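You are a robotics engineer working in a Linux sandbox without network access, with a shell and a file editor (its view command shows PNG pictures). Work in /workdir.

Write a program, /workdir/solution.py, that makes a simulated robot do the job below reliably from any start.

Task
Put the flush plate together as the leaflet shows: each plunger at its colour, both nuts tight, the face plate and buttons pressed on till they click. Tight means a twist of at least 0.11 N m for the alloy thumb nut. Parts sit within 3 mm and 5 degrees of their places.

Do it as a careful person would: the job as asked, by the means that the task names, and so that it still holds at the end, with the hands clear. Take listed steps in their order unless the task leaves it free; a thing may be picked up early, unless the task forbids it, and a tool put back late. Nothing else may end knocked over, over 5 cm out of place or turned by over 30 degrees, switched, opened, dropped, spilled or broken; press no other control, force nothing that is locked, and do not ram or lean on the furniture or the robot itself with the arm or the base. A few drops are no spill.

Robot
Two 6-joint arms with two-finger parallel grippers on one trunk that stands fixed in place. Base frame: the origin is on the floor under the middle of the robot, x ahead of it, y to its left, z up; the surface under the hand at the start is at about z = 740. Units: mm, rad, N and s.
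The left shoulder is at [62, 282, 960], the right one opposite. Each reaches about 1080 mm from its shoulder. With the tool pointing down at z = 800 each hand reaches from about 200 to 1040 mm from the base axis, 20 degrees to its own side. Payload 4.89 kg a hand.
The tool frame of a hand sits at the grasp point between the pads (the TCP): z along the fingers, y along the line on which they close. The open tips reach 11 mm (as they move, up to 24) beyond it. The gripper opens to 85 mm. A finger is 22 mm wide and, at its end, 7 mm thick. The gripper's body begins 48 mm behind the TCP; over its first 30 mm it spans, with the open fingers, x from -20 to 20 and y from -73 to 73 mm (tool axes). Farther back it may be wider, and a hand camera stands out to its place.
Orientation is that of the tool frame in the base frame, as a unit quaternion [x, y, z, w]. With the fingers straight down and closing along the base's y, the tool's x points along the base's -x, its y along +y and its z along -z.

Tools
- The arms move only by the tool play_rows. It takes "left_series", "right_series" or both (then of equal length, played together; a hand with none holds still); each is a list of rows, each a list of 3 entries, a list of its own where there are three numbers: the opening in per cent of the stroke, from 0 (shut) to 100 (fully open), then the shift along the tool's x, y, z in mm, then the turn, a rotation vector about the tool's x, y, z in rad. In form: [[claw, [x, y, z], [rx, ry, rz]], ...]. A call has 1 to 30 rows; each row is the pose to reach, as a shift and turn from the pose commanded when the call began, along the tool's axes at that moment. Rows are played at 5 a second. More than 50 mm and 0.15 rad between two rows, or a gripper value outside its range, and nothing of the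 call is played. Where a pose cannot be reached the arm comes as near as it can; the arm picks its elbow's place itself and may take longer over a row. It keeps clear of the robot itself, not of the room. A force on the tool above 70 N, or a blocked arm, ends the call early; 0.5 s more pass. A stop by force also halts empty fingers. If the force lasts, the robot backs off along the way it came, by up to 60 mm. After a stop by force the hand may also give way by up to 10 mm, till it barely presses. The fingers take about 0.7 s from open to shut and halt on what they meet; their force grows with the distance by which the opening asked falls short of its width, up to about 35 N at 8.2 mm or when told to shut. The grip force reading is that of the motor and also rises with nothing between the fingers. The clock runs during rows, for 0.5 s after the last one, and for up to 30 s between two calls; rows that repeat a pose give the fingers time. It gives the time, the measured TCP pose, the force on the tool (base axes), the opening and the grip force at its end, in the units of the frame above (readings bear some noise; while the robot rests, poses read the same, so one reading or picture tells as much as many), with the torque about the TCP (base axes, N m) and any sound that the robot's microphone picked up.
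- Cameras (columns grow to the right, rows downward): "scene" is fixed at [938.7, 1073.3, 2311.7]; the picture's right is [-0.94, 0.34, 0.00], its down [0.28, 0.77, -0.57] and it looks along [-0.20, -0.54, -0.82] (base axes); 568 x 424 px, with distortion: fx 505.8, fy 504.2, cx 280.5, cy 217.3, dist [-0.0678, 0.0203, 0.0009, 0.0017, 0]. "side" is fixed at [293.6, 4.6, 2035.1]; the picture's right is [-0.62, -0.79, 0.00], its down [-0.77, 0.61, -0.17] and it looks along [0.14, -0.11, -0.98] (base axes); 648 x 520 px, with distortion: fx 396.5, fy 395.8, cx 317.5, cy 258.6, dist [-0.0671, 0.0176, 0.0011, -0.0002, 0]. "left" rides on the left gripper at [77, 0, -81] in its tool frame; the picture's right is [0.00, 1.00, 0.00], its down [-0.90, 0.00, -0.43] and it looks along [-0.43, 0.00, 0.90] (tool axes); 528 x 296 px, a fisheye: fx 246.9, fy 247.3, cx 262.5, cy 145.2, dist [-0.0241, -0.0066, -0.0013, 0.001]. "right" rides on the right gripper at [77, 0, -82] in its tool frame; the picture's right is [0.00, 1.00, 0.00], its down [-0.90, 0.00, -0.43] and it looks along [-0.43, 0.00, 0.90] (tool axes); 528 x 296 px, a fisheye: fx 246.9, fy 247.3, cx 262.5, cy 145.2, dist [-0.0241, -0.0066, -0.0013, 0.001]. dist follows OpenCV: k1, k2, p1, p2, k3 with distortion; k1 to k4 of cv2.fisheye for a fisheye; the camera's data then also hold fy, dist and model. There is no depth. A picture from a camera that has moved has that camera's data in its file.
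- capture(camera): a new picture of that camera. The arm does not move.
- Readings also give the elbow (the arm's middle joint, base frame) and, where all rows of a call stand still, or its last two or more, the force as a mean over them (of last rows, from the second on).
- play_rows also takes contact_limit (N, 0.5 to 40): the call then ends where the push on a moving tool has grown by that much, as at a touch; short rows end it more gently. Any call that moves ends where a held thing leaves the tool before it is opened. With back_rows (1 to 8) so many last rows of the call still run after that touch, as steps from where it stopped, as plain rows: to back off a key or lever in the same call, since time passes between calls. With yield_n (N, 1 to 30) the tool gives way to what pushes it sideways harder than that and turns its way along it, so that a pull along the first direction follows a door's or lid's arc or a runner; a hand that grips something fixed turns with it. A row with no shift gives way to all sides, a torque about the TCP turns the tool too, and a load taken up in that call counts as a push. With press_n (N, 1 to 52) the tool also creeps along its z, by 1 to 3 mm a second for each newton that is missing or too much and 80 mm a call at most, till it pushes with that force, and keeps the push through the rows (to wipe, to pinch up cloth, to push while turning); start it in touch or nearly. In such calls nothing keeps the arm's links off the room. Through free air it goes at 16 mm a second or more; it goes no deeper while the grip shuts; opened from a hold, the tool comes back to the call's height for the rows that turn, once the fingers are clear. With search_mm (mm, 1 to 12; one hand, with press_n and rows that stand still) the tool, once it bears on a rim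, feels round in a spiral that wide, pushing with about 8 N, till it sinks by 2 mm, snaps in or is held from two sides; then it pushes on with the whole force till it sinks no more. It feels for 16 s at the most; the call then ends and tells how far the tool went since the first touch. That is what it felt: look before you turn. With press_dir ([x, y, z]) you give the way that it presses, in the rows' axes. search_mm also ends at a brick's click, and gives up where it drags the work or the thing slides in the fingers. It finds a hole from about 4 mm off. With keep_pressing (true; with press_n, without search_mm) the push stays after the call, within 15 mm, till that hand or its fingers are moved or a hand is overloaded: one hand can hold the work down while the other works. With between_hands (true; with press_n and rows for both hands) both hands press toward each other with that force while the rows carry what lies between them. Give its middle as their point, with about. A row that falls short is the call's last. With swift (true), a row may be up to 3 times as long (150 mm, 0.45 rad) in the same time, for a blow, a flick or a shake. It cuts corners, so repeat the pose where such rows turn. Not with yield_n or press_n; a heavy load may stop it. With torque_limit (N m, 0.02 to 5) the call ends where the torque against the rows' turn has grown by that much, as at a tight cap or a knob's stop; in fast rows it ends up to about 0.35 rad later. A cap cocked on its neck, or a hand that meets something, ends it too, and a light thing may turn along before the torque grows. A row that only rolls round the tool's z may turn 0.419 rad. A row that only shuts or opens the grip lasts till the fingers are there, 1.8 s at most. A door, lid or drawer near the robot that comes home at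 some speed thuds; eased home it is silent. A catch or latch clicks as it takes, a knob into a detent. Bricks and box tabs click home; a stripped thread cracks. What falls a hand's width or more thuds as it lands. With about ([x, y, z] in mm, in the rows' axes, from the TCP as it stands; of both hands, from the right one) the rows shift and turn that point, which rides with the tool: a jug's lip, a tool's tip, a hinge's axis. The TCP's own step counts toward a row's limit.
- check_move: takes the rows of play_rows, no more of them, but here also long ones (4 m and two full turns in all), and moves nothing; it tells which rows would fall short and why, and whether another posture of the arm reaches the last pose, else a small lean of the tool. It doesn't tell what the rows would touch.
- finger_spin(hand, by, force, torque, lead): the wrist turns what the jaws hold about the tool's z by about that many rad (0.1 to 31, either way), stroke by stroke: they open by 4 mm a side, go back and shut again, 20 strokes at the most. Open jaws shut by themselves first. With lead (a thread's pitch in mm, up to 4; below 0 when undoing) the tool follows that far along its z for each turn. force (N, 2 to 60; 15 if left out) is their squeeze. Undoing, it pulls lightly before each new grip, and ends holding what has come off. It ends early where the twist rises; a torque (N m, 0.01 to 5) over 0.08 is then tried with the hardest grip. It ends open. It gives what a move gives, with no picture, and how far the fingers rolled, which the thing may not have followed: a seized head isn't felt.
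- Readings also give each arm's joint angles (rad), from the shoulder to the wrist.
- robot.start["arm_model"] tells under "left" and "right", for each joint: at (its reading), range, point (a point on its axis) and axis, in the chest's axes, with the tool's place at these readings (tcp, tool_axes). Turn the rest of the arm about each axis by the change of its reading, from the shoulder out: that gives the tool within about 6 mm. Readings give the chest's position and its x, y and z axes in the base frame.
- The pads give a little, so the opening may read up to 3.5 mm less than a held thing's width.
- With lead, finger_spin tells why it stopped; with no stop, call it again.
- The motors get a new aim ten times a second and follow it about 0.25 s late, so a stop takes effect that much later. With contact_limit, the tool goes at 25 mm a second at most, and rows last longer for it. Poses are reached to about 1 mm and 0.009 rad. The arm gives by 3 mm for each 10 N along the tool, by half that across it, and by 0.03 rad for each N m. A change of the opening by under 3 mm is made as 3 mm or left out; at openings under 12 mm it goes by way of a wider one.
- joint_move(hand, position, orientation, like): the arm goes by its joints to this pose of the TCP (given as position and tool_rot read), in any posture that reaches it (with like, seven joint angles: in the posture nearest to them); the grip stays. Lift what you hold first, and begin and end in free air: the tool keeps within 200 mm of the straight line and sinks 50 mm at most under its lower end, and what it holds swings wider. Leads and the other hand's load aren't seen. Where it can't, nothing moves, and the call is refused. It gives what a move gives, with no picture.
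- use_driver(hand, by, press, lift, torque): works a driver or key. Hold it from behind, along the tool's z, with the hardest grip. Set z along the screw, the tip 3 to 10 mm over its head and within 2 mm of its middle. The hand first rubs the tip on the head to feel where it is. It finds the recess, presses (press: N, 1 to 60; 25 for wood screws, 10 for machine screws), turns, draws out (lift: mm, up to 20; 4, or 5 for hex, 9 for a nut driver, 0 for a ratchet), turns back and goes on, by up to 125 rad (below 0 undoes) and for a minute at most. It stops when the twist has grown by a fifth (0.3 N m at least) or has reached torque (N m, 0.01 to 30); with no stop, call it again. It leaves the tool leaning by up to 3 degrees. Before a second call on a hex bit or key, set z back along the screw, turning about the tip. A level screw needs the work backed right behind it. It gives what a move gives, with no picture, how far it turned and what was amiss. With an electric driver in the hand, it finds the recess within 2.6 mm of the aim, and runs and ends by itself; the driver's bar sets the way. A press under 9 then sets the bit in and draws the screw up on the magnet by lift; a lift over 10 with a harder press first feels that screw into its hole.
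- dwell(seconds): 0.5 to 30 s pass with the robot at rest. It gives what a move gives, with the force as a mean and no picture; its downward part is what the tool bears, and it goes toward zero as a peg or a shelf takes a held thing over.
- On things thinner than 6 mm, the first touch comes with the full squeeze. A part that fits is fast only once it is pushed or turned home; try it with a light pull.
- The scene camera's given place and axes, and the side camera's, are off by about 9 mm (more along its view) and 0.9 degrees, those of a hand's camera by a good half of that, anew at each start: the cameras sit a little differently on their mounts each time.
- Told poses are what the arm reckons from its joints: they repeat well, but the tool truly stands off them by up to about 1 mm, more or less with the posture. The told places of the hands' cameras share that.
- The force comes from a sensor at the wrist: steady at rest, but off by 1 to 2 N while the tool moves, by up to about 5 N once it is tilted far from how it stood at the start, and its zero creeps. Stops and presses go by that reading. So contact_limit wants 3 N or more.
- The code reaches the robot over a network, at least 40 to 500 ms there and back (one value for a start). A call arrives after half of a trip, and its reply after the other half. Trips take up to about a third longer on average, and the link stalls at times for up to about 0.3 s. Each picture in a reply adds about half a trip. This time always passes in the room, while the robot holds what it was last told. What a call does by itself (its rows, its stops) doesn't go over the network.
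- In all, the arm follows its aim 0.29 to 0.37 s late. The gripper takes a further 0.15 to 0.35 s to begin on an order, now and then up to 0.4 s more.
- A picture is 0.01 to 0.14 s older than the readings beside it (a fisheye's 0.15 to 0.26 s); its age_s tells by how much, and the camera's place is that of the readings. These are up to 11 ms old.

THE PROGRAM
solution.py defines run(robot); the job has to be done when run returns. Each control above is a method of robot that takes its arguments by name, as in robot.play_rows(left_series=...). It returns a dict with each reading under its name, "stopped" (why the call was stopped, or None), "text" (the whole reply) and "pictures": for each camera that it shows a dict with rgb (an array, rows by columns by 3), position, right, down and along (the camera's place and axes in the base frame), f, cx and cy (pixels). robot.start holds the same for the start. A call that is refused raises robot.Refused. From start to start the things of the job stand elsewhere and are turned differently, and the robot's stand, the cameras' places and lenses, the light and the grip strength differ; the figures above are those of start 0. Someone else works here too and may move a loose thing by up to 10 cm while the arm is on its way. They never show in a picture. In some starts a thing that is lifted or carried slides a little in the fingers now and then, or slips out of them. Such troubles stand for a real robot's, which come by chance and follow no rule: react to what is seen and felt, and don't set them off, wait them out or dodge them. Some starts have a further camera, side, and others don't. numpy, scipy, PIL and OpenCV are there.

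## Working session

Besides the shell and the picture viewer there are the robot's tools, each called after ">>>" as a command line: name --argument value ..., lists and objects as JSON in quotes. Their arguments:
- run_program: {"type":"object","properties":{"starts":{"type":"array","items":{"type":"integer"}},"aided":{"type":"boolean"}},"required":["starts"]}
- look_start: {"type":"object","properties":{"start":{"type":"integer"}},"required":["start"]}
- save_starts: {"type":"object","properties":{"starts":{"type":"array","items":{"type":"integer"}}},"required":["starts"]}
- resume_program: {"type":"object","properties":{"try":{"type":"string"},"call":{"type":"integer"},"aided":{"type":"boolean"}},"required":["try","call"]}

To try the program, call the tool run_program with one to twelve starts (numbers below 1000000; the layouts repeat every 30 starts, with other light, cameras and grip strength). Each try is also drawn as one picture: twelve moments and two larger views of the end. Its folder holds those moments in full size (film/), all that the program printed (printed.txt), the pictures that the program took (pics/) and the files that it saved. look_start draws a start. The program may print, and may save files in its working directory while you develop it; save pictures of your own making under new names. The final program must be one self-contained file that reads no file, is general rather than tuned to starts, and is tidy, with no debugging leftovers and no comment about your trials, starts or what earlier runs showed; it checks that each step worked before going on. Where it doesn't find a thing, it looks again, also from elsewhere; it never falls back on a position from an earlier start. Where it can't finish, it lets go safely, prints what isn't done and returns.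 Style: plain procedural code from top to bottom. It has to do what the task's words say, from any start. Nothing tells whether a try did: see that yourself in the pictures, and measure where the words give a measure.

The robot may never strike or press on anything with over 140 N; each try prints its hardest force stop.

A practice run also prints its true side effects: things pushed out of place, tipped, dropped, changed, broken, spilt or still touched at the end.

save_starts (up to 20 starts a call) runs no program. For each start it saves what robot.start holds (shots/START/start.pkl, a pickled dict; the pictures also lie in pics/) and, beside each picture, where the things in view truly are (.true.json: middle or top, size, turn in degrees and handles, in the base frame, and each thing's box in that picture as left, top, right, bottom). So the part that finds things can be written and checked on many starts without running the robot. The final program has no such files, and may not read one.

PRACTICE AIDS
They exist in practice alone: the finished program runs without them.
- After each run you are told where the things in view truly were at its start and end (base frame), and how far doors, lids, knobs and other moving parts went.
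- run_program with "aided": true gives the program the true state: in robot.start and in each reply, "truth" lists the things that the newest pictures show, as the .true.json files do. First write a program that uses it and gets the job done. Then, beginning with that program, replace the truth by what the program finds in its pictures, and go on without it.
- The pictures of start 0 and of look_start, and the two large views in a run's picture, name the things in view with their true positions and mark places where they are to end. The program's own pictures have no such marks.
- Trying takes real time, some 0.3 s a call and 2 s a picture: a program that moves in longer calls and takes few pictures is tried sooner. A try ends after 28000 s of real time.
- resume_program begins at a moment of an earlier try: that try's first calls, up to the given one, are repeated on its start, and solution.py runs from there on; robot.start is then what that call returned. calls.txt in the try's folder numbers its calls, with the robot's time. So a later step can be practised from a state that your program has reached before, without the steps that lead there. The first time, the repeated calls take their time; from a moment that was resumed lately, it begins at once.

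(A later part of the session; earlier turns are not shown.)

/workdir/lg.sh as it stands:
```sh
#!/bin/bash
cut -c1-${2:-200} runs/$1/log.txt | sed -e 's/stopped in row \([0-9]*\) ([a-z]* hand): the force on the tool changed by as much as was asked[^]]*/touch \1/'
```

>>> run_program --starts '[270,271,272,273,274,275,276,277,278,279]' --aided true

```text
start 270: the program ran to its end; ended at 1599 s after 617 calls; force stops 0; side effects: none; picture: runs/027_start270/film.png
truly, at the start (base frame, mm): mounting frame middle [755.0, 99.0, 767.0], turned -149.0 degrees; retaining bar middle [813.0, 470.0, 753.0], turned 63.0 degrees; return spring middle [595.0, 511.0, 753.0], turned 88.0 degrees; blue plunger middle [706.0, 551.0, 763.0], turned -157.0 degrees; return spring middle [520.0, 264.0, 753.0], turned 65.0 degrees; green plunger middle [731.0, 318.0, 772.0], turned 61.0 degrees; face plate middle [837.0, -284.0, 754.0], turned 91.0 degrees; alloy thumb nut middle [654.0, 422.0, 754.0], turned -156.0 degrees; large flush button middle [615.0, -168.0, 759.0], turned 156.0 degrees; alloy thumb nut middle [660.0, 272.0, 754.0], turned 63.0 degrees; small flush button middle [654.0, -359.0, 757.0], turned 76.0 degrees; flush plate fittings board middle [760.0, -220.0, 744.0], turned -92.0 degrees; flush plate parts board middle [768.0, 403.0, 755.0], turned -90.0 degrees
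truly, at the end (base frame, mm): mounting frame middle [753.0, 99.0, 767.0], turned -150.0 degrees; retaining bar middle [753.0, 99.0, 779.0], turned 30.0 degrees; return spring middle [792.0, 122.0, 757.0], turned -106.0 degrees; blue plunger middle [792.0, 122.0, 773.0], turned -160.0 degrees; return spring middle [714.0, 77.0, 757.0], turned 136.0 degrees; green plunger middle [714.0, 77.0, 773.0], turned 93.0 degrees; face plate middle [753.0, 99.0, 793.0], turned -150.0 degrees; alloy thumb nut middle [832.0, 146.0, 788.0], turned -171.0 degrees; large flush button middle [792.0, 122.0, 798.0], turned -20.0 degrees; alloy thumb nut middle [673.0, 53.0, 788.0], turned -4.0 degrees; small flush button middle [714.0, 77.0, 798.0], turned -116.0 degrees; flush plate parts board middle [768.0, 403.0, 755.0], turned -90.0 degrees
clock 1598.6 calls 617 pictures 193 mounted 10 DROP,lost spring,sd spring,sd spring,SEARCH,SEARCH,sd spring,travel,lost spring,SEATED,DROP,lost nut,sd nut,sd nut,sd nut,sd large,travel,lost large,sd large,sd small,DROP,lost small

start 271: the program ran to its end; ended at 1223 s after 454 calls; force stops 0; side effects: none; picture: runs/027_start271/film.png
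truly, at the start (base frame, mm): mounting frame middle [846.0, -50.0, 767.0], turned 79.0 degrees; retaining bar middle [893.0, 377.0, 753.0], turned -178.0 degrees; return spring middle [640.0, 340.0, 753.0], turned 91.0 degrees; blue plunger middle [808.0, 280.0, 772.0], turned -18.0 degrees; return spring middle [640.0, 173.0, 753.0], turned -100.0 degrees; green plunger middle [798.0, 178.0, 772.0], turned -90.0 degrees; face plate middle [864.0, -374.0, 755.0], turned -91.0 degrees; alloy thumb nut middle [690.0, 400.0, 745.0], turned 100.0 degrees; large flush button middle [673.0, -253.0, 759.0], turned -13.0 degrees; alloy thumb nut middle [738.0, 176.0, 754.0], turned -54.0 degrees; small flush button middle [720.0, -390.0, 759.0], turned 92.0 degrees; flush plate parts board middle [818.0, 253.0, 755.0], turned -90.0 degrees; flush plate fittings board middle [814.0, -374.0, 744.0], turned -91.0 degrees
truly, at the end (base frame, mm): mounting frame middle [810.0, -18.0, 767.0], turned 78.0 degrees; retaining bar middle [811.0, -19.0, 779.0], turned 79.0 degrees; blue plunger middle [802.0, -62.0, 773.0], turned -119.0 degrees; return spring middle [801.0, -62.0, 757.0], turned -105.0 degrees; green plunger middle [820.0, 26.0, 773.0], turned 122.0 degrees; face plate middle [810.0, -18.0, 793.0], turned 78.0 degrees; alloy thumb nut middle [829.0, 72.0, 788.0], turned -66.0 degrees; large flush button middle [802.0, -62.0, 798.0], turned 66.0 degrees; alloy thumb nut middle [792.0, -108.0, 788.0], turned -165.0 degrees; small flush button middle [820.0, 26.0, 798.0], turned -174.0 degrees
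clock 1223.1 calls 454 pictures 137 mounted 10 sd spring,sd spring,DROP,lost spring,pick,sd spring,sd spring,DROP,lost green,sd green,sd nut

start 272: the program ran to its end; ended at 1840 s after 703 calls; force stops 0; side effects: none; picture: runs/027_start272/film.png
truly, at the start (base frame, mm): mounting frame middle [710.0, 0.0, 767.0], turned -172.0 degrees; retaining bar middle [855.0, 420.0, 753.0], turned 58.0 degrees; return spring middle [643.0, 440.0, 762.0], turned 162.0 degrees; blue plunger middle [718.0, 427.0, 772.0], turned -23.0 degrees; return spring middle [541.0, 241.0, 753.0], turned -63.0 degrees; green plunger middle [752.0, 267.0, 772.0], turned -89.0 degrees; face plate middle [808.0, -304.0, 755.0], turned -83.0 degrees; alloy thumb nut middle [608.0, 389.0, 745.0], turned -27.0 degrees; large flush button middle [652.0, -269.0, 759.0], turned -83.0 degrees; alloy thumb nut middle [682.0, 217.0, 754.0], turned 149.0 degrees; small flush button middle [615.0, -364.0, 759.0], turned 76.0 degrees; flush plate fittings board middle [759.0, -311.0, 744.0], turned -83.0 degrees; flush plate parts board middle [771.0, 342.0, 755.0], turned -89.0 degrees
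truly, at the end (base frame, mm): mounting frame middle [613.0, -10.0, 767.0], turned -170.0 degrees; retaining bar middle [614.0, -10.0, 779.0], turned 9.0 degrees; return spring middle [658.0, -3.0, 757.0], turned 156.0 degrees; blue plunger middle [658.0, -2.0, 773.0], turned -29.0 degrees; green plunger middle [569.0, -18.0, 773.0], turned -78.0 degrees; face plate middle [613.0, -10.0, 793.0], turned -170.0 degrees; alloy thumb nut middle [522.0, -26.0, 788.0], turned 91.0 degrees; large flush button middle [658.0, -2.0, 798.0], turned -132.0 degrees; small flush button middle [569.0, -18.0, 798.0], turned 101.0 degrees; flush plate parts board middle [771.0, 342.0, 755.0], turned -89.0 degrees; flush plate fittings board middle [759.0, -311.0, 744.0], turned -83.0 degrees
clock 1840.1 calls 703 pictures 232 mounted 10 DROP,lost nut,sd nut,SEARCH,COMB nut,no plan,NO PUSH,sd nut,sd nut,travel,SEARCH,fix_frame,sd nut,travel,fix_frame,sd nut,SEARCH,sd nut,fix_frame,sd nut,fix_frame,DROP,lost plate,fix_frame,sd plate,DROP,lost large,SEARCH,sd large

start 273: the program ran to its end; ended at 1436 s after 503 calls; force stops 0; side effects: none; picture: runs/027_start273/film.png
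truly, at the start (base frame, mm): mounting frame middle [656.0, -39.0, 767.0], turned 15.0 degrees; retaining bar middle [806.0, 285.0, 753.0], turned 6.0 degrees; return spring middle [535.0, 244.0, 753.0], turned 21.0 degrees; blue plunger middle [729.0, 451.0, 763.0], turned -48.0 degrees; return spring middle [609.0, 308.0, 762.0], turned -113.0 degrees; green plunger middle [657.0, 238.0, 772.0], turned -98.0 degrees; face plate middle [728.0, -364.0, 755.0], turned -97.0 degrees; alloy thumb nut middle [596.0, 449.0, 749.0], turned 178.0 degrees; large flush button middle [558.0, -224.0, 759.0], turned 74.0 degrees; alloy thumb nut middle [570.0, 161.0, 750.0], turned -32.0 degrees; small flush button middle [510.0, -453.0, 758.0], turned 133.0 degrees; flush plate fittings board middle [678.0, -358.0, 744.0], turned -97.0 degrees; flush plate parts board middle [718.0, 303.0, 755.0], turned -90.0 degrees
truly, at the end (base frame, mm): mounting frame middle [656.0, -40.0, 767.0], turned 14.0 degrees; retaining bar middle [656.0, -40.0, 779.0], turned 14.0 degrees; return spring middle [613.0, -51.0, 757.0], turned 35.0 degrees; blue plunger middle [612.0, -50.0, 773.0], turned -51.0 degrees; return spring middle [699.0, -29.0, 757.0], turned -99.0 degrees; green plunger middle [700.0, -29.0, 773.0], turned -86.0 degrees; face plate middle [656.0, -40.0, 793.0], turned 14.0 degrees; large flush button middle [612.0, -50.0, 798.0], turned 65.0 degrees; alloy thumb nut middle [566.0, -62.0, 788.0], turned -100.0 degrees; small flush button middle [700.0, -29.0, 798.0], turned -60.0 degrees; flush plate fittings board middle [679.0, -358.0, 744.0], turned -97.0 degrees; flush plate parts board middle [718.0, 303.0, 755.0], turned -90.0 degrees
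clock 1436.3 calls 503 pictures 157 mounted 10 DROP,lost bar,sd nut,sd nut,fix_frame,sd nut,sd nut,DROP,lost nut,sd nut,SEARCH,sd large,DROP,lost large,SEATED,sd small

start 274: the program ran to its end; ended at 1600 s after 595 calls; force stops 0; side effects: none; picture: runs/027_start274/film.png
truly, at the start (base frame, mm): mounting frame middle [712.0, -1.0, 767.0], turned 76.0 degrees; retaining bar middle [797.0, 372.0, 753.0], turned 110.0 degrees; return spring middle [491.0, 408.0, 753.0], turned 96.0 degrees; blue plunger middle [618.0, 340.0, 772.0], turned -13.0 degrees; return spring middle [435.0, 154.0, 753.0], turned -125.0 degrees; green plunger middle [660.0, 266.0, 772.0], turned 178.0 degrees; face plate middle [758.0, -342.0, 755.0], turned -177.0 degrees; alloy thumb nut middle [562.0, 361.0, 754.0], turned 116.0 degrees; large flush button middle [529.0, -291.0, 759.0], turned 161.0 degrees; alloy thumb nut middle [579.0, 158.0, 750.0], turned 20.0 degrees; small flush button middle [523.0, -448.0, 759.0], turned 53.0 degrees; flush plate fittings board middle [668.0, -318.0, 744.0], turned -91.0 degrees; flush plate parts board middle [668.0, 303.0, 755.0], turned -90.0 degrees
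truly, at the end (base frame, mm): mounting frame middle [716.0, -2.0, 767.0], turned 72.0 degrees; retaining bar middle [716.0, -1.0, 779.0], turned 73.0 degrees; blue plunger middle [703.0, -44.0, 773.0], turned -120.0 degrees; return spring middle [702.0, -44.0, 757.0], turned 144.0 degrees; green plunger middle [730.0, 42.0, 773.0], turned 71.0 degrees; face plate middle [716.0, -2.0, 793.0], turned 72.0 degrees; alloy thumb nut middle [688.0, -89.0, 788.0], turned -54.0 degrees; large flush button middle [703.0, -44.0, 798.0], turned -21.0 degrees; alloy thumb nut middle [744.0, 86.0, 788.0], turned 107.0 degrees; small flush button middle [730.0, 42.0, 798.0], turned 6.0 degrees; flush plate fittings board middle [668.0, -318.0, 744.0], turned -91.0 degrees; flush plate parts board middle [668.0, 303.0, 755.0], turned -90.0 degrees
clock 1599.9 calls 595 pictures 196 mounted 10 sd spring,sd spring,sd nut,sd nut,DROP,lost plate,press,fix_frame,sd plate,DROP,lost large,SEARCH,sd small,DROP,lost small,SEARCH,COMB small,COMB small,pick,SEARCH,sd small

start 275: the program ran to its end; ended at 1489 s after 564 calls; force stops 0; side effects: none; picture: runs/027_start275/film.png
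truly, at the start (base frame, mm): mounting frame middle [687.0, 50.0, 767.0], turned -2.0 degrees; retaining bar middle [818.0, 389.0, 753.0], turned 1.0 degrees; return spring middle [633.0, 374.0, 762.0], turned 16.0 degrees; blue plunger middle [704.0, 527.0, 772.0], turned 171.0 degrees; return spring middle [419.0, 298.0, 753.0], turned -131.0 degrees; green plunger middle [721.0, 331.0, 772.0], turned -141.0 degrees; face plate middle [747.0, -258.0, 755.0], turned -84.0 degrees; alloy thumb nut middle [627.0, 548.0, 750.0], turned -157.0 degrees; large flush button middle [569.0, -172.0, 759.0], turned -46.0 degrees; alloy thumb nut middle [516.0, 273.0, 745.0], turned -179.0 degrees; small flush button middle [571.0, -300.0, 759.0], turned -126.0 degrees; flush plate fittings board middle [697.0, -263.0, 744.0], turned -84.0 degrees; flush plate parts board middle [718.0, 403.0, 755.0], turned -90.0 degrees
truly, at the end (base frame, mm): mounting frame middle [688.0, 51.0, 767.0], turned -2.0 degrees; retaining bar middle [688.0, 50.0, 779.0], turned -2.0 degrees; return spring middle [643.0, 53.0, 757.0], turned -160.0 degrees; blue plunger middle [643.0, 53.0, 773.0], turned 154.0 degrees; return spring middle [733.0, 49.0, 757.0], turned -134.0 degrees; green plunger middle [733.0, 49.0, 773.0], turned -142.0 degrees; face plate middle [688.0, 51.0, 793.0], turned -2.0 degrees; alloy thumb nut middle [780.0, 47.0, 788.0], turned -168.0 degrees; large flush button middle [643.0, 53.0, 798.0], turned 76.0 degrees; alloy thumb nut middle [596.0, 54.0, 788.0], turned 159.0 degrees; small flush button middle [733.0, 49.0, 798.0], turned -151.0 degrees; flush plate parts board middle [718.0, 403.0, 755.0], turned -90.0 degrees; flush plate fittings board middle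 [697.0, -263.0, 744.0], turned -84.0 degrees
clock 1488.8 calls 564 pictures 173 mounted 10 COMB spring,sd spring,DROP,lost spring,sd spring,sd spring,sd nut,DROP,lost plate,press,fix_frame,sd plate,DROP,lost large,sd large,sd large,DROP,lost small,SEARCH

start 276: the program ran to its end; ended at 1432 s after 554 calls; force stops 0; side effects: none; picture: runs/027_start276/film.png
truly, at the start (base frame, mm): mounting frame middle [702.0, -54.0, 767.0], turned 173.0 degrees; retaining bar middle [646.0, 369.0, 753.0], turned -85.0 degrees; return spring middle [570.0, 244.0, 762.0], turned 63.0 degrees; blue plunger middle [721.0, 422.0, 772.0], turned 25.0 degrees; return spring middle [509.0, 303.0, 753.0], turned -53.0 degrees; green plunger middle [698.0, 228.0, 772.0], turned -90.0 degrees; face plate middle [740.0, -364.0, 755.0], turned -83.0 degrees; alloy thumb nut middle [537.0, 392.0, 745.0], turned -113.0 degrees; large flush button middle [554.0, -236.0, 756.0], turned -138.0 degrees; alloy thumb nut middle [584.0, 188.0, 754.0], turned 31.0 degrees; small flush button middle [568.0, -453.0, 759.0], turned 90.0 degrees; flush plate fittings board middle [690.0, -371.0, 744.0], turned -83.0 degrees; flush plate parts board middle [718.0, 303.0, 755.0], turned -90.0 degrees
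truly, at the end (base frame, mm): mounting frame middle [702.0, -53.0, 767.0], turned 172.0 degrees; retaining bar middle [703.0, -52.0, 779.0], turned 172.0 degrees; return spring middle [746.0, -59.0, 757.0], turned -26.0 degrees; blue plunger middle [747.0, -59.0, 773.0], turned 2.0 degrees; return spring middle [658.0, -46.0, 757.0], turned -119.0 degrees; green plunger middle [658.0, -46.0, 773.0], turned -74.0 degrees; face plate middle [702.0, -53.0, 793.0], turned 172.0 degrees; alloy thumb nut middle [793.0, -66.0, 788.0], turned 42.0 degrees; large flush button middle [747.0, -59.0, 798.0], turned 42.0 degrees; alloy thumb nut middle [611.0, -40.0, 788.0], turned 22.0 degrees; small flush button middle [658.0, -46.0, 798.0], turned 94.0 degrees; flush plate fittings board middle [690.0, -371.0, 744.0], turned -83.0 degrees; flush plate parts board middle [718.0, 303.0, 755.0], turned -90.0 degrees
clock 1432.0 calls 554 pictures 167 mounted 10 COMB spring,DROP,lost spring,sd spring,sd spring,DROP,lost green,travel,lost bar,sd nut,lost nut,sd large,FLIP,sd large,sd large,sd large,sd large,DROP,lost small,SEATED

start 277: the program ran to its end; ended at 1600 s after 647 calls; force stops 0; side effects: none; picture: runs/027_start277/film.png
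truly, at the start (base frame, mm): mounting frame middle [700.0, 110.0, 767.0], turned 136.0 degrees; retaining bar middle [831.0, 409.0, 753.0], turned 2.0 degrees; return spring middle [595.0, 560.0, 762.0], turned 37.0 degrees; blue plunger middle [718.0, 602.0, 763.0], turned -96.0 degrees; return spring middle [572.0, 386.0, 762.0], turned 14.0 degrees; green plunger middle [680.0, 396.0, 772.0], turned 151.0 degrees; face plate middle [812.0, -238.0, 755.0], turned 171.0 degrees; alloy thumb nut middle [562.0, 495.0, 750.0], turned 62.0 degrees; large flush button middle [555.0, -123.0, 759.0], turned -126.0 degrees; alloy thumb nut middle [598.0, 331.0, 754.0], turned -32.0 degrees; small flush button middle [629.0, -310.0, 759.0], turned 122.0 degrees; flush plate fittings board middle [709.0, -212.0, 744.0], turned -84.0 degrees; flush plate parts board middle [718.0, 453.0, 755.0], turned -90.0 degrees; flush plate leaflet middle [993.0, 140.0, 873.0], turned -90.0 degrees
truly, at the end (base frame, mm): mounting frame middle [703.0, 109.0, 767.0], turned 136.0 degrees; retaining bar middle [703.0, 108.0, 779.0], turned -45.0 degrees; return spring middle [671.0, 140.0, 757.0], turned -24.0 degrees; blue plunger middle [735.0, 77.0, 773.0], turned -114.0 degrees; return spring middle [736.0, 77.0, 757.0], turned -50.0 degrees; green plunger middle [671.0, 140.0, 773.0], turned 100.0 degrees; face plate middle [703.0, 109.0, 793.0], turned 135.0 degrees; alloy thumb nut middle [637.0, 173.0, 788.0], turned 123.0 degrees; large flush button middle [735.0, 77.0, 798.0], turned 16.0 degrees; alloy thumb nut middle [769.0, 44.0, 788.0], turned -77.0 degrees; small flush button middle [671.0, 140.0, 798.0], turned 151.0 degrees; flush plate parts board middle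 [718.0, 453.0, 755.0], turned -90.0 degrees
clock 1600.4 calls 647 pictures 193 mounted 10 travel,lost spring,sd spring,sd spring,DROP,lost spring,sd spring,sd blue,sd nut,sd nut,DROP,lost nut,SEATED,DROP,lost plate,SEATED,sd large,FLIP,sd small,sd small,sd small,sd small,DROP,lost small,SEARCH

start 278: the program ran to its end; ended at 1135 s after 431 calls; force stops 0; side effects: none; picture: runs/027_start278/film.png
truly, at the start (base frame, mm): mounting frame middle [608.0, 142.0, 767.0], turned -14.0 degrees; retaining bar middle [688.0, 505.0, 753.0], turned 71.0 degrees; return spring middle [438.0, 306.0, 753.0], turned 118.0 degrees; blue plunger middle [574.0, 563.0, 772.0], turned 89.0 degrees; return spring middle [406.0, 563.0, 753.0], turned -18.0 degrees; green plunger middle [606.0, 367.0, 772.0], turned -91.0 degrees; face plate middle [659.0, -229.0, 755.0], turned 98.0 degrees; alloy thumb nut middle [498.0, 602.0, 745.0], turned -180.0 degrees; large flush button middle [421.0, -118.0, 755.0], turned 138.0 degrees; alloy thumb nut middle [540.0, 318.0, 754.0], turned 162.0 degrees; small flush button middle [458.0, -286.0, 756.0], turned -17.0 degrees; flush plate parts board middle [628.0, 442.0, 755.0], turned -91.0 degrees; flush plate fittings board middle [606.0, -199.0, 744.0], turned -81.0 degrees; flush plate leaflet middle [903.0, 155.0, 873.0], turned -90.0 degrees
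truly, at the end (base frame, mm): mounting frame middle [607.0, 142.0, 767.0], turned -14.0 degrees; retaining bar middle [607.0, 142.0, 779.0], turned -14.0 degrees; return spring middle [651.0, 131.0, 757.0], turned 103.0 degrees; blue plunger middle [563.0, 153.0, 773.0], turned 40.0 degrees; return spring middle [564.0, 154.0, 757.0], turned -77.0 degrees; green plunger middle [651.0, 131.0, 773.0], turned -121.0 degrees; face plate middle [607.0, 142.0, 793.0], turned -15.0 degrees; alloy thumb nut middle [518.0, 165.0, 788.0], turned 56.0 degrees; large flush button middle [563.0, 153.0, 798.0], turned -54.0 degrees; alloy thumb nut middle [696.0, 119.0, 788.0], turned 127.0 degrees; small flush button middle [651.0, 131.0, 798.0], turned 154.0 degrees; flush plate parts board middle [628.0, 442.0, 755.0], turned -91.0 degrees; flush plate fittings board middle [606.0, -199.0, 744.0], turned -81.0 degrees
clock 1134.5 calls 431 pictures 131 mounted 10 sd large,DROP,lost large,SEATED,sd small,FLIP,sd small,sd small,sd small,sd small,DROP,lost small,SEARCH,sd small

start 279: the program ran to its end; ended at 1659 s after 674 calls; force stops 0; side effects: none; picture: runs/027_start279/film.png
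truly, at the start (base frame, mm): mounting frame middle [675.0, 0.0, 767.0], turned -77.0 degrees; retaining bar middle [831.0, 287.0, 753.0], turned 81.0 degrees; return spring middle [502.0, 390.0, 753.0], turned -93.0 degrees; blue plunger middle [673.0, 506.0, 754.0], turned -155.0 degrees; return spring middle [553.0, 252.0, 753.0], turned -85.0 degrees; green plunger middle [664.0, 250.0, 772.0], turned -77.0 degrees; face plate middle [756.0, -345.0, 755.0], turned -83.0 degrees; alloy thumb nut middle [586.0, 352.0, 754.0], turned 47.0 degrees; large flush button middle [593.0, -276.0, 759.0], turned 141.0 degrees; alloy thumb nut middle [514.0, 199.0, 745.0], turned -75.0 degrees; small flush button middle [557.0, -446.0, 756.0], turned -99.0 degrees; flush plate fittings board middle [707.0, -351.0, 744.0], turned -83.0 degrees; flush plate parts board middle [718.0, 303.0, 755.0], turned -90.0 degrees
truly, at the end (base frame, mm): mounting frame middle [674.0, 1.0, 767.0], turned -78.0 degrees; retaining bar middle [675.0, 0.0, 779.0], turned -78.0 degrees; return spring middle [683.0, -42.0, 757.0], turned -111.0 degrees; blue plunger middle [666.0, 45.0, 773.0], turned -87.0 degrees; return spring middle [665.0, 45.0, 757.0], turned -165.0 degrees; green plunger middle [684.0, -43.0, 773.0], turned -21.0 degrees; face plate middle [674.0, 1.0, 793.0], turned -78.0 degrees; alloy thumb nut middle [693.0, -89.0, 788.0], turned -59.0 degrees; large flush button middle [666.0, 45.0, 798.0], turned -31.0 degrees; alloy thumb nut middle [656.0, 91.0, 788.0], turned 158.0 degrees; small flush button middle [684.0, -43.0, 798.0], turned 129.0 degrees; flush plate fittings board middle [707.0, -351.0, 744.0], turned -83.0 degrees; flush plate parts board middle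 [718.0, 303.0, 755.0], turned -90.0 degrees
clock 1658.7 calls 674 pictures 213 mounted 10 DROP,lost spring,sd spring,sd spring,sd blue,sd blue,DROP,lost green,sd green,FLIP,sd nut,sd nut,sd nut,sd nut,DROP,lost plate,fix_frame,pick,fix_frame,no plan,push,sd plate,DROP,lost large,SEARCH,sd small
```

```bash
cd /workdir && ./lg.sh 027_start272 175 | awk '/install ..nut/{f=1} /install ..plate/{f=0} f' | grep -v "^.\{13\} \{7,\}[a-z]" | grep -v "like_underside\|~ play_rows \['touch\|set_down\|> insert" | sed 's/^ *[0-9.]* //' | cut -c1-165 | sed -n 22,125p
```

```text
c180   < inspect nut [607.9 388.8 744.7] tilt 0.0 yaw 0.1 {'spring': 0.22, 'nut': 0.75, 'holder': 0.23} [est-true [-0.1 -0.2 -0.3] tilt 0 yaw -27] 
c180   < best_plan 1 price 1.96 lean 0 end 0 width 19.6 take 35 direct True 
c180   > pick ('left', 'nut', 180)
c183     < lower gap 0.0 off [-0.18, 0.2] turn [-0.11, -0.23, 0.06] F [0.5, 0.3, 0.1] w 35.1 
c185   < pick True w 19.5 support 0.62 shift [-0.18, 0.16, 0.03] turn [0.0, 0.0, 0.0] 
c189     INJECTED DROP nut offset [0. 0. 4.] [([547.0, -25.0, 750.0], 90, array([164.,   2.,  10.])), ([800.0, 12.0, 788.0], 0, array([-92.,   1.,  48.]))]
c189     < lose nut 
c190   < insert False 
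c190   > came_to_its_seat 
c193     < lower gap -4.7 off [-0.18, 0.33] turn [0.13, -0.1, -0.01] F [0.7, 0.7, 0.7] w 0.0 
c194   < came_to_its_seat False 
c194   > survey None
c211     < fix_frame True support 0.72 shift [-1.06, 1.02, 0.0] turn [0.0, 0.0, -0.06] [710.1  -1.  740. ] tilt 0.0 yaw -171.9 [est-true [1.1 0.  0. ] tilt 0 yaw -17
c211     < take_stock leaflet [952.  72.] cpu 14
c218   < inspect nut [546.1 -23.8 748.6] tilt 96.3 yaw -128.0 {'spring': 0.17, 'nut': 0.44, 'holder': 0.16} [est-true [-0.9  1.2 -1.4] tilt 90 yaw 60] 
c218   < best_plan 1 price 3.54 lean 0 end 0 width 11.0 take 28 direct None 
c218   > pick ('left', 'nut', 218)
c222     < lower gap 0.2 off [0.11, -0.51] turn [0.47, -0.12, -0.36] F [0.7, 0.2, -0.4] w 27.9 
c224   < pick True w 11.1 support 0.32 shift [-0.18, -0.08, 0.4] turn [0.0, 0.0, -0.0] 
c226     < lower gap -1.5 off [-0.26, -0.02] turn [-0.23, -0.03, -0.16] F [0.1, 0.0, 0.8] w 11.1 
c234   < inspect nut [523.2   7.8 747.6] tilt 90.4 yaw 18.3 {'spring': 0.15, 'nut': 0.34, 'holder': 0.17} [est-true [ 0.2  0.8 -2.4] tilt 90 yaw -163] 
c234   > search_near None
c240   < search_near nut [589.   10.4 749.3] tilt 88.1 yaw -0.5 {'nut': 0.12} [est-true [66.   3.4 -0.7] tilt 90 yaw -163] cpu 14
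c246   < inspect spring [597.1   5.6 763. ] tilt 76.1 yaw -33.0 {'spring': 0.1, 'nut': 0.15, 'holder': 0.1} [est-true [-67.9  12.6   6. ] tilt 0 yaw -55] cpu 11
c253   < inspect spring [ 768.1 -592.9  757.9] tilt 82.0 yaw 4.5 {'spring': 0.16, 'nut': 0.28, 'holder': 0.12} [est-true [ 103.1 -585.9    0.9] tilt 0 yaw -55] 
c253   > survey None
c272     < fix_frame True support 0.70 shift [0.17, -0.26, 0.0] turn [0.0, 0.0, 0.04] [709.9  -0.7 740. ] tilt 0.0 yaw -171.9 [est-true [0.9 0.3 0. ] tilt 0 yaw -172
c272     < take_stock leaflet [952.  72.] cpu 17
c272     > comb_table None
c272     < comb_table ["holder [749.9 415.6 759. ] tilt 0.0 yaw -0.0 {'spring': 0.53, 'nut': 0.48, 'holder': 0.73} ", "holder [751.9 266.1 758.9] tilt 0.0 yaw 0.0 {'
c278   < inspect spring [ 908.3 -409.9  749.5] tilt 87.0 yaw -67.4 {'spring': 0.3, 'nut': 0.43, 'holder': 0.29} [est-true [ 154.3 -414.9   -7.5] tilt 0 yaw 155] cpu 
c284   < inspect nut [ 913.3 -412.5  748. ] tilt 88.9 yaw 3.5 {'spring': 0.32, 'nut': 0.46, 'holder': 0.3} [est-true [ 113.3 -424.5  -40. ] tilt 0 yaw 136] 
c284   < best_plan None 
c284   > make_room 
c284   < make_room False 
c284   > came_to_its_seat 
c288     < lower gap -4.4 off [0.33, -0.07] turn [0.09, -0.08, 0.19] F [0.1, 0.0, 0.5] w 0.0 
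c289   < came_to_its_seat False 
c289   > survey None
c306     < fix_frame True support 0.69 shift [0.07, 0.22, 0.0] turn [0.0, 0.0, -0.03] [709.8  -1.  740. ] tilt 0.0 yaw -171.9 [est-true [0.8 0.  0. ] tilt 0 yaw -172
c306     < take_stock leaflet [952.  72.] cpu 16
c313   < inspect nut [522.7   7.8 747.8] tilt 90.9 yaw 18.0 {'spring': 0.14, 'nut': 0.38, 'holder': 0.16} [est-true [-0.3  0.8 -2.2] tilt 90 yaw -163] 
c313   < best_plan 1 price 3.42 lean -10 end 52 width 19.6 take 35 direct None 
c313   > pick ('left', 'nut', 313)
c316     < lower gap 0.2 off [0.09, 0.12] turn [-0.18, -0.11, 0.3] F [0.5, -0.5, -0.2] w 34.8 
c318   < pick True w 20.1 support 0.36 shift [-0.51, 0.1, -0.04] turn [0.0, 0.0, -0.0] 
c321     < lower gap -1.3 off [0.28, 0.1] turn [-0.04, 0.12, 0.03] F [1.1, -1.9, 1.7] w 20.1 
c329   < inspect nut [492.7  17.9 744.2] tilt 0.0 yaw 0.1 {'spring': 0.17, 'nut': 0.65, 'holder': 0.17} [est-true [-0.3  0.9 -0.8] tilt 0 yaw -75] 
c329   < best_plan 1 price 0.00 lean 0 end 0 width 19.6 take 35 direct True 
c329   > pick ('left', 'nut', 329)
c332     < lower gap 0.2 off [-0.51, 0.14] turn [-0.03, -0.11, 0.22] F [0.3, -0.3, -0.2] w 34.8 
c334   < pick True w 19.5 support 0.60 shift [0.36, 0.09, 0.07] turn [0.0, -0.0, 0.0] 
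c336     < seen_in_hand True support 0.67 shift [0.48, 0.11, 0.25] turn [-0.0, -0.41, 0.0] [est-true [ 0.3  0.9 -1.9] tilt 0 yaw -36] v0336_insert.pkl 
c336     < fix_frame True support 0.60 shift [0.78, -1.23, 0.0] turn [0.0, 0.0, 0.18] [708.9   0.1 740. ] tilt 0.0 yaw -171.7 [est-true [-0.1  1.1  0. ] tilt 0 yaw -
c337     < lower gap -2.0 off [-0.41, -0.84] turn [0.02, -0.12, 0.12] F [0.8, 0.1, 0.3] w 19.5 
c338   < insert False 
c339     < travel FAILED False left goal [549.9 -22.3 792.8] tilt 179.8 yaw -171.6 at [550.9 -23.  805.6] tilt 179.9 yaw -171.6 
c340     < lower gap 38.9 off [0.57, -0.53] turn [0.11, 0.01, -0.0] F [3.0, -1.0, 0.2] w 19.2 
c342     < lower gap -3.7 off [-0.03, 0.24] turn [0.18, 0.21, -0.06] F [0.9, -0.2, 0.4] w 19.2 
c344   > search_near None
c350   < search_near nut [675.7  10.5 772.1] tilt 97.7 yaw 11.9 {'nut': 0.7} [est-true [-55.3  -0.5 -15.9] tilt 0 yaw 139] cpu 16
c356   < inspect spring [680.2   1.8 784.1] tilt 58.4 yaw 5.1 {'spring': 0.43, 'nut': 0.46, 'holder': 0.3} [est-true [-4.8  0.8 27.1] tilt 0 yaw 157] cpu 9
c362   < inspect nut [493.  -21.3 744.4] tilt 0.0 yaw 0.0 {'spring': 0.23, 'nut': 0.64, 'holder': 0.17} [est-true [-0.   0.7 -0.6] tilt 0 yaw -117] 
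c362   < best_plan 1 price 0.02 lean -0 end 0 width 19.6 take 35 direct True 
c362   > pick ('left', 'nut', 362)
c365     < lower gap 0.2 off [0.54, -0.18] turn [0.08, -0.14, 0.27] F [0.6, 0.0, 0.1] w 35.1 
c367   < pick True w 20.1 support 0.61 shift [-0.05, -0.0, -0.03] turn [0.0, 0.0, -0.0] 
c369     < seen_in_hand True support 0.67 shift [0.32, 0.09, 0.05] turn [-0.0, -0.65, -0.0] [est-true [-0.4  0.3 -2.1] tilt 1 yaw -79] v0369_insert.pkl 
c369     < fix_frame False support 0.12 shift [0.58, -0.87, 0.0] turn [0.0, 0.0, -0.83] [708.9   0.1 740. ] tilt 0.0 yaw -171.7 [est-true [67.9  6.1  0. ] tilt 0 yaw
c369   < insert False 
c370     < travel FAILED False left goal [536.4  37.2 792.8] tilt 179.5 yaw -149.4 at [538.2  37.8 803.1] tilt 179.4 yaw -149.3 
c371     < lower gap 34.3 off [2.36, 1.01] turn [0.06, -0.32, -0.09] F [1.8, 0.5, 0.4] w 18.9 
c373     < lower gap -3.4 off [-0.34, 0.43] turn [0.08, 0.04, -0.1] F [0.9, 0.0, 0.3] w 18.9 
c375   > came_to_its_seat 
c378     < lower gap -6.2 off [-0.23, 0.38] turn [0.02, -0.11, -0.03] F [0.8, -0.8, 0.2] w 0.0 
c379   < came_to_its_seat False 
c379   > survey None
c396     < fix_frame False support 0.27 shift [0.18, -5.58, 0.0] turn [0.0, 0.0, 2.2] [708.9   0.1 740. ] tilt 0.0 yaw -171.7 [est-true [67.9  6.1  0. ] tilt 0 yaw -
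c396     < take_stock leaflet [952.  72.] cpu 16
c403   < inspect nut [532.2  94.3 744.1] tilt 0.0 yaw -0.0 {'spring': 0.16, 'nut': 0.71, 'holder': 0.18} [est-true [ 0.2  0.3 -0.9] tilt 0 yaw -43] 
c403   < best_plan 1 price 0.12 lean -0 end 0 width 19.6 take 35 direct True 
c403   > pick ('left', 'nut', 403)
c406     < lower gap 0.3 off [0.22, 0.28] turn [0.02, -0.26, 0.03] F [0.5, -0.5, -0.4] w 35.7 
c408   < pick True w 19.2 support 0.62 shift [0.15, 0.06, 0.01] turn [-0.0, -0.0, -0.0] 
c410     < seen_in_hand True support 0.69 shift [0.64, 0.11, 0.12] turn [0.0, 0.42, 0.0] [est-true [-0.4  0.2 -1.6] tilt 0 yaw 12] v0410_insert.pkl 
c410     < fix_frame True support 0.62 shift [1.09, -1.06, 0.0] turn [0.0, 0.0, 0.4] [640.3  -5.7 740. ] tilt 0.0 yaw -169.1 [est-true [-0.7  0.3  0. ] tilt 0 yaw -1
c411     < lower gap -2.1 off [0.6, 0.36] turn [0.25, 0.05, -0.22] F [0.4, 0.0, 0.0] w 19.2 
c412   < insert False 
c414     < lower gap 0.8 off [0.47, 0.4] turn [-0.01, 0.11, 0.0] F [0.8, -0.3, 0.7] w 19.2 
c416   > search_near None
c422   < search_near nut [529.9 -11.7 794. ] tilt 84.4 yaw 10.4 {'nut': 0.42} [est-true [51.9 11.3 49. ] tilt 0 yaw 11] cpu 11
c428   < inspect spring [523.6 -24.  768.8] tilt 93.7 yaw -95.7 {'spring': 0.42, 'nut': 0.39, 'holder': 0.27} [est-true [-45.4  -5.   11.8] tilt 0 yaw -53] cpu 11
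c434   < inspect nut [478.1 -22.  744.6] tilt 0.0 yaw 0.1 {'spring': 0.25, 'nut': 0.64, 'holder': 0.18} [est-true [ 0.1  1.  -0.4] tilt 0 yaw 11] 
c434   < best_plan 1 price 1.53 lean 0 end 0 width 19.6 take 35 direct None 
c434   > pick ('left', 'nut', 434)
c437     < lower gap -0.5 off [0.39, 0.43] turn [0.11, -0.23, 0.0] F [0.6, -0.3, -0.3] w 34.8 
c439   < pick True w 19.5 support 0.61 shift [-0.18, -0.01, -0.0] turn [0.0, -0.0, -0.0] 
c441     < lower gap -0.8 off [-0.27, 0.01] turn [0.04, -0.22, 0.13] F [0.8, 0.0, 0.2] w 19.5 
c449   < inspect nut [449.5   7.  744.3] tilt 0.0 yaw -0.0 {'spring': 0.15, 'nut': 0.63, 'holder': 0.16} [est-true [-0.5 -0.  -0.7] tilt 0 yaw 33] 
c449   < best_plan 1 price 0.02 lean 0 end 0 width 19.6 take 35 direct True 
c449   > pick ('left', 'nut', 449)
c452     < lower gap 0.4 off [-0.09, 0.32] turn [0.19, -0.17, 0.16] F [0.4, -0.1, -0.6] w 35.7 
c454   < pick True w 19.5 support 0.61 shift [0.34, 0.05, 0.03] turn [-0.0, -0.0, 0.0] 
c456     < seen_in_hand True support 0.70 shift [-0.07, 0.09, -0.09] turn [0.0, 0.21, 0.0] [est-true [ 0.5  0.9 -1.8] tilt 1 yaw 75] v0456_insert.pkl 
```

```bash
cd /workdir && python3 - <<'E'
import glob,re,collections,numpy as np
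G=collections.defaultdict(list)
for f in sorted(glob.glob('/workdir/runs/*/log.txt')):
    if int(f.split('/')[-2][:3])<12: continue
    cur=None;ins=False;prev='';tl=None
    L=open(f).read().split('\n')
    for i,l in enumerate(L):
        m=re.search(r"> (install|mount) \('([a-z ]+)'",l)
        if m: cur=m.group(2)
        if '> insert' in l: ins=True
        if '< insert' in l: ins=False
        if 'seen_in_hand' in l:
            m=re.search(r'tilt (\d+)',l); tl=int(m.group(1)) if m else None
        if ins and '< lower' in l:
            g=float(re.search(r'gap (-?[\d.]+)',l).group(1)); touched=any('stopped in row' in x for x in L[i-2:i] if '~' in x)
            G[cur].append((g,touched,tl,f.split('/')[-2]))
for k,v in G.items():
    a=np.array([x[0] for x in v]); print(k,len(v),'pct',np.percentile(a,[0,5,25,50,75,95,100]).round(1))
    print('   low',[(x[0],int(x[1]),x[2]) for x in sorted(v,key=lambda x:x[0])[:14 if k=='nut' else 5]],' high',[x[0] for x in sorted(v,key=lambda x:x[0])[-12:]])
E
```

```text
spring 347 pct [-5.  -1.5 -0.2 14.2 25.5 26.  27.1]
   low [(-5.0, 0, 1), (-4.9, 0, 1), (-4.8, 0, 1), (-4.3, 0, 2), (-4.1, 0, 0)]  high [26.1, 26.1, 26.1, 26.2, 26.2, 26.3, 26.3, 26.3, 26.3, 26.4, 26.6, 27.1]
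blue plunger 121 pct [-2.2 -1.2 -0.5  0.   9.1 16.9 17.7]
   low [(-2.2, 1, None), (-1.8, 1, 1), (-1.5, 1, None), (-1.3, 1, 0), (-1.2, 1, None)]  high [15.5, 15.8, 16.0, 16.5, 16.8, 16.9, 17.0, 17.1, 17.5, 17.6, 17.6, 17.7]
green plunger 92 pct [-1.7 -1.1 -0.6 -0.2  8.  10.5 12.3]
   low [(-1.7, 1, None), (-1.6, 1, 1), (-1.4, 1, 0), (-1.2, 1, None), (-1.2, 1, 0)]  high [9.8, 9.9, 9.9, 10.0, 10.1, 10.1, 10.2, 10.8, 11.6, 12.1, 12.2, 12.3]
bar 133 pct [-0.8 -0.4  0.2 15.4 19.2 21.3 21.6]
   low [(-0.8, 1, 2), (-0.7, 1, None), (-0.6, 1, None), (-0.5, 1, None), (-0.5, 1, 179)]  high [20.6, 20.7, 21.2, 21.3, 21.3, 21.3, 21.4, 21.4, 21.4, 21.5, 21.6, 21.6]
nut 145 pct [-2.7 -1.6 -0.7 -0.4  0.  13.1 13.6]
   low [(-2.7, 0, 0), (-2.6, 0, 0), (-2.3, 1, 0), (-2.2, 0, 0), (-2.2, 1, 0), (-2.1, 1, 0), (-2.0, 1, 0), (-1.6, 0, 1), (-1.6, 1, 1), (-1.5, 1, 1), (-1.4, 1, 0), (-1.3, 1, None), (-1.3, 1, 0), (-1.2, 1, 1)]  high [1.8, 7.9, 13.0, 13.1, 13.1, 13.2, 13.3, 13.3, 13.3, 13.4, 13.4, 13.6]
plate 60 pct [-2.3 -1.9 -1.6 -1.1  0.6  2.9 12.6]
   low [(-2.3, 1, None), (-2.2, 1, None), (-2.2, 0, None), (-1.9, 1, 0), (-1.9, 1, 0)]  high [1.1, 1.3, 1.6, 1.6, 2.0, 2.2, 2.3, 2.5, 2.9, 3.0, 3.3, 12.6]
large button 78 pct [-2.1 -1.1 -0.6 -0.   8.3  9.4 10.3]
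   low [(-2.1, 0, 0), (-1.7, 1, 1), (-1.4, 1, 0), (-1.2, 1, 0), (-1.1, 1, 2)]  high [9.0, 9.0, 9.0, 9.1, 9.1, 9.1, 9.1, 9.3, 9.8, 9.9, 10.2, 10.3]
small button 90 pct [-1.2 -0.8 -0.5  1.   4.6 10.2 10.7]
   low [(-1.2, 1, 0), (-1.2, 1, 0), (-0.9, 1, None), (-0.8, 1, None), (-0.8, 1, 0)]  high [8.2, 9.4, 9.8, 9.9, 9.9, 10.0, 10.1, 10.2, 10.2, 10.3, 10.5, 10.7]
```

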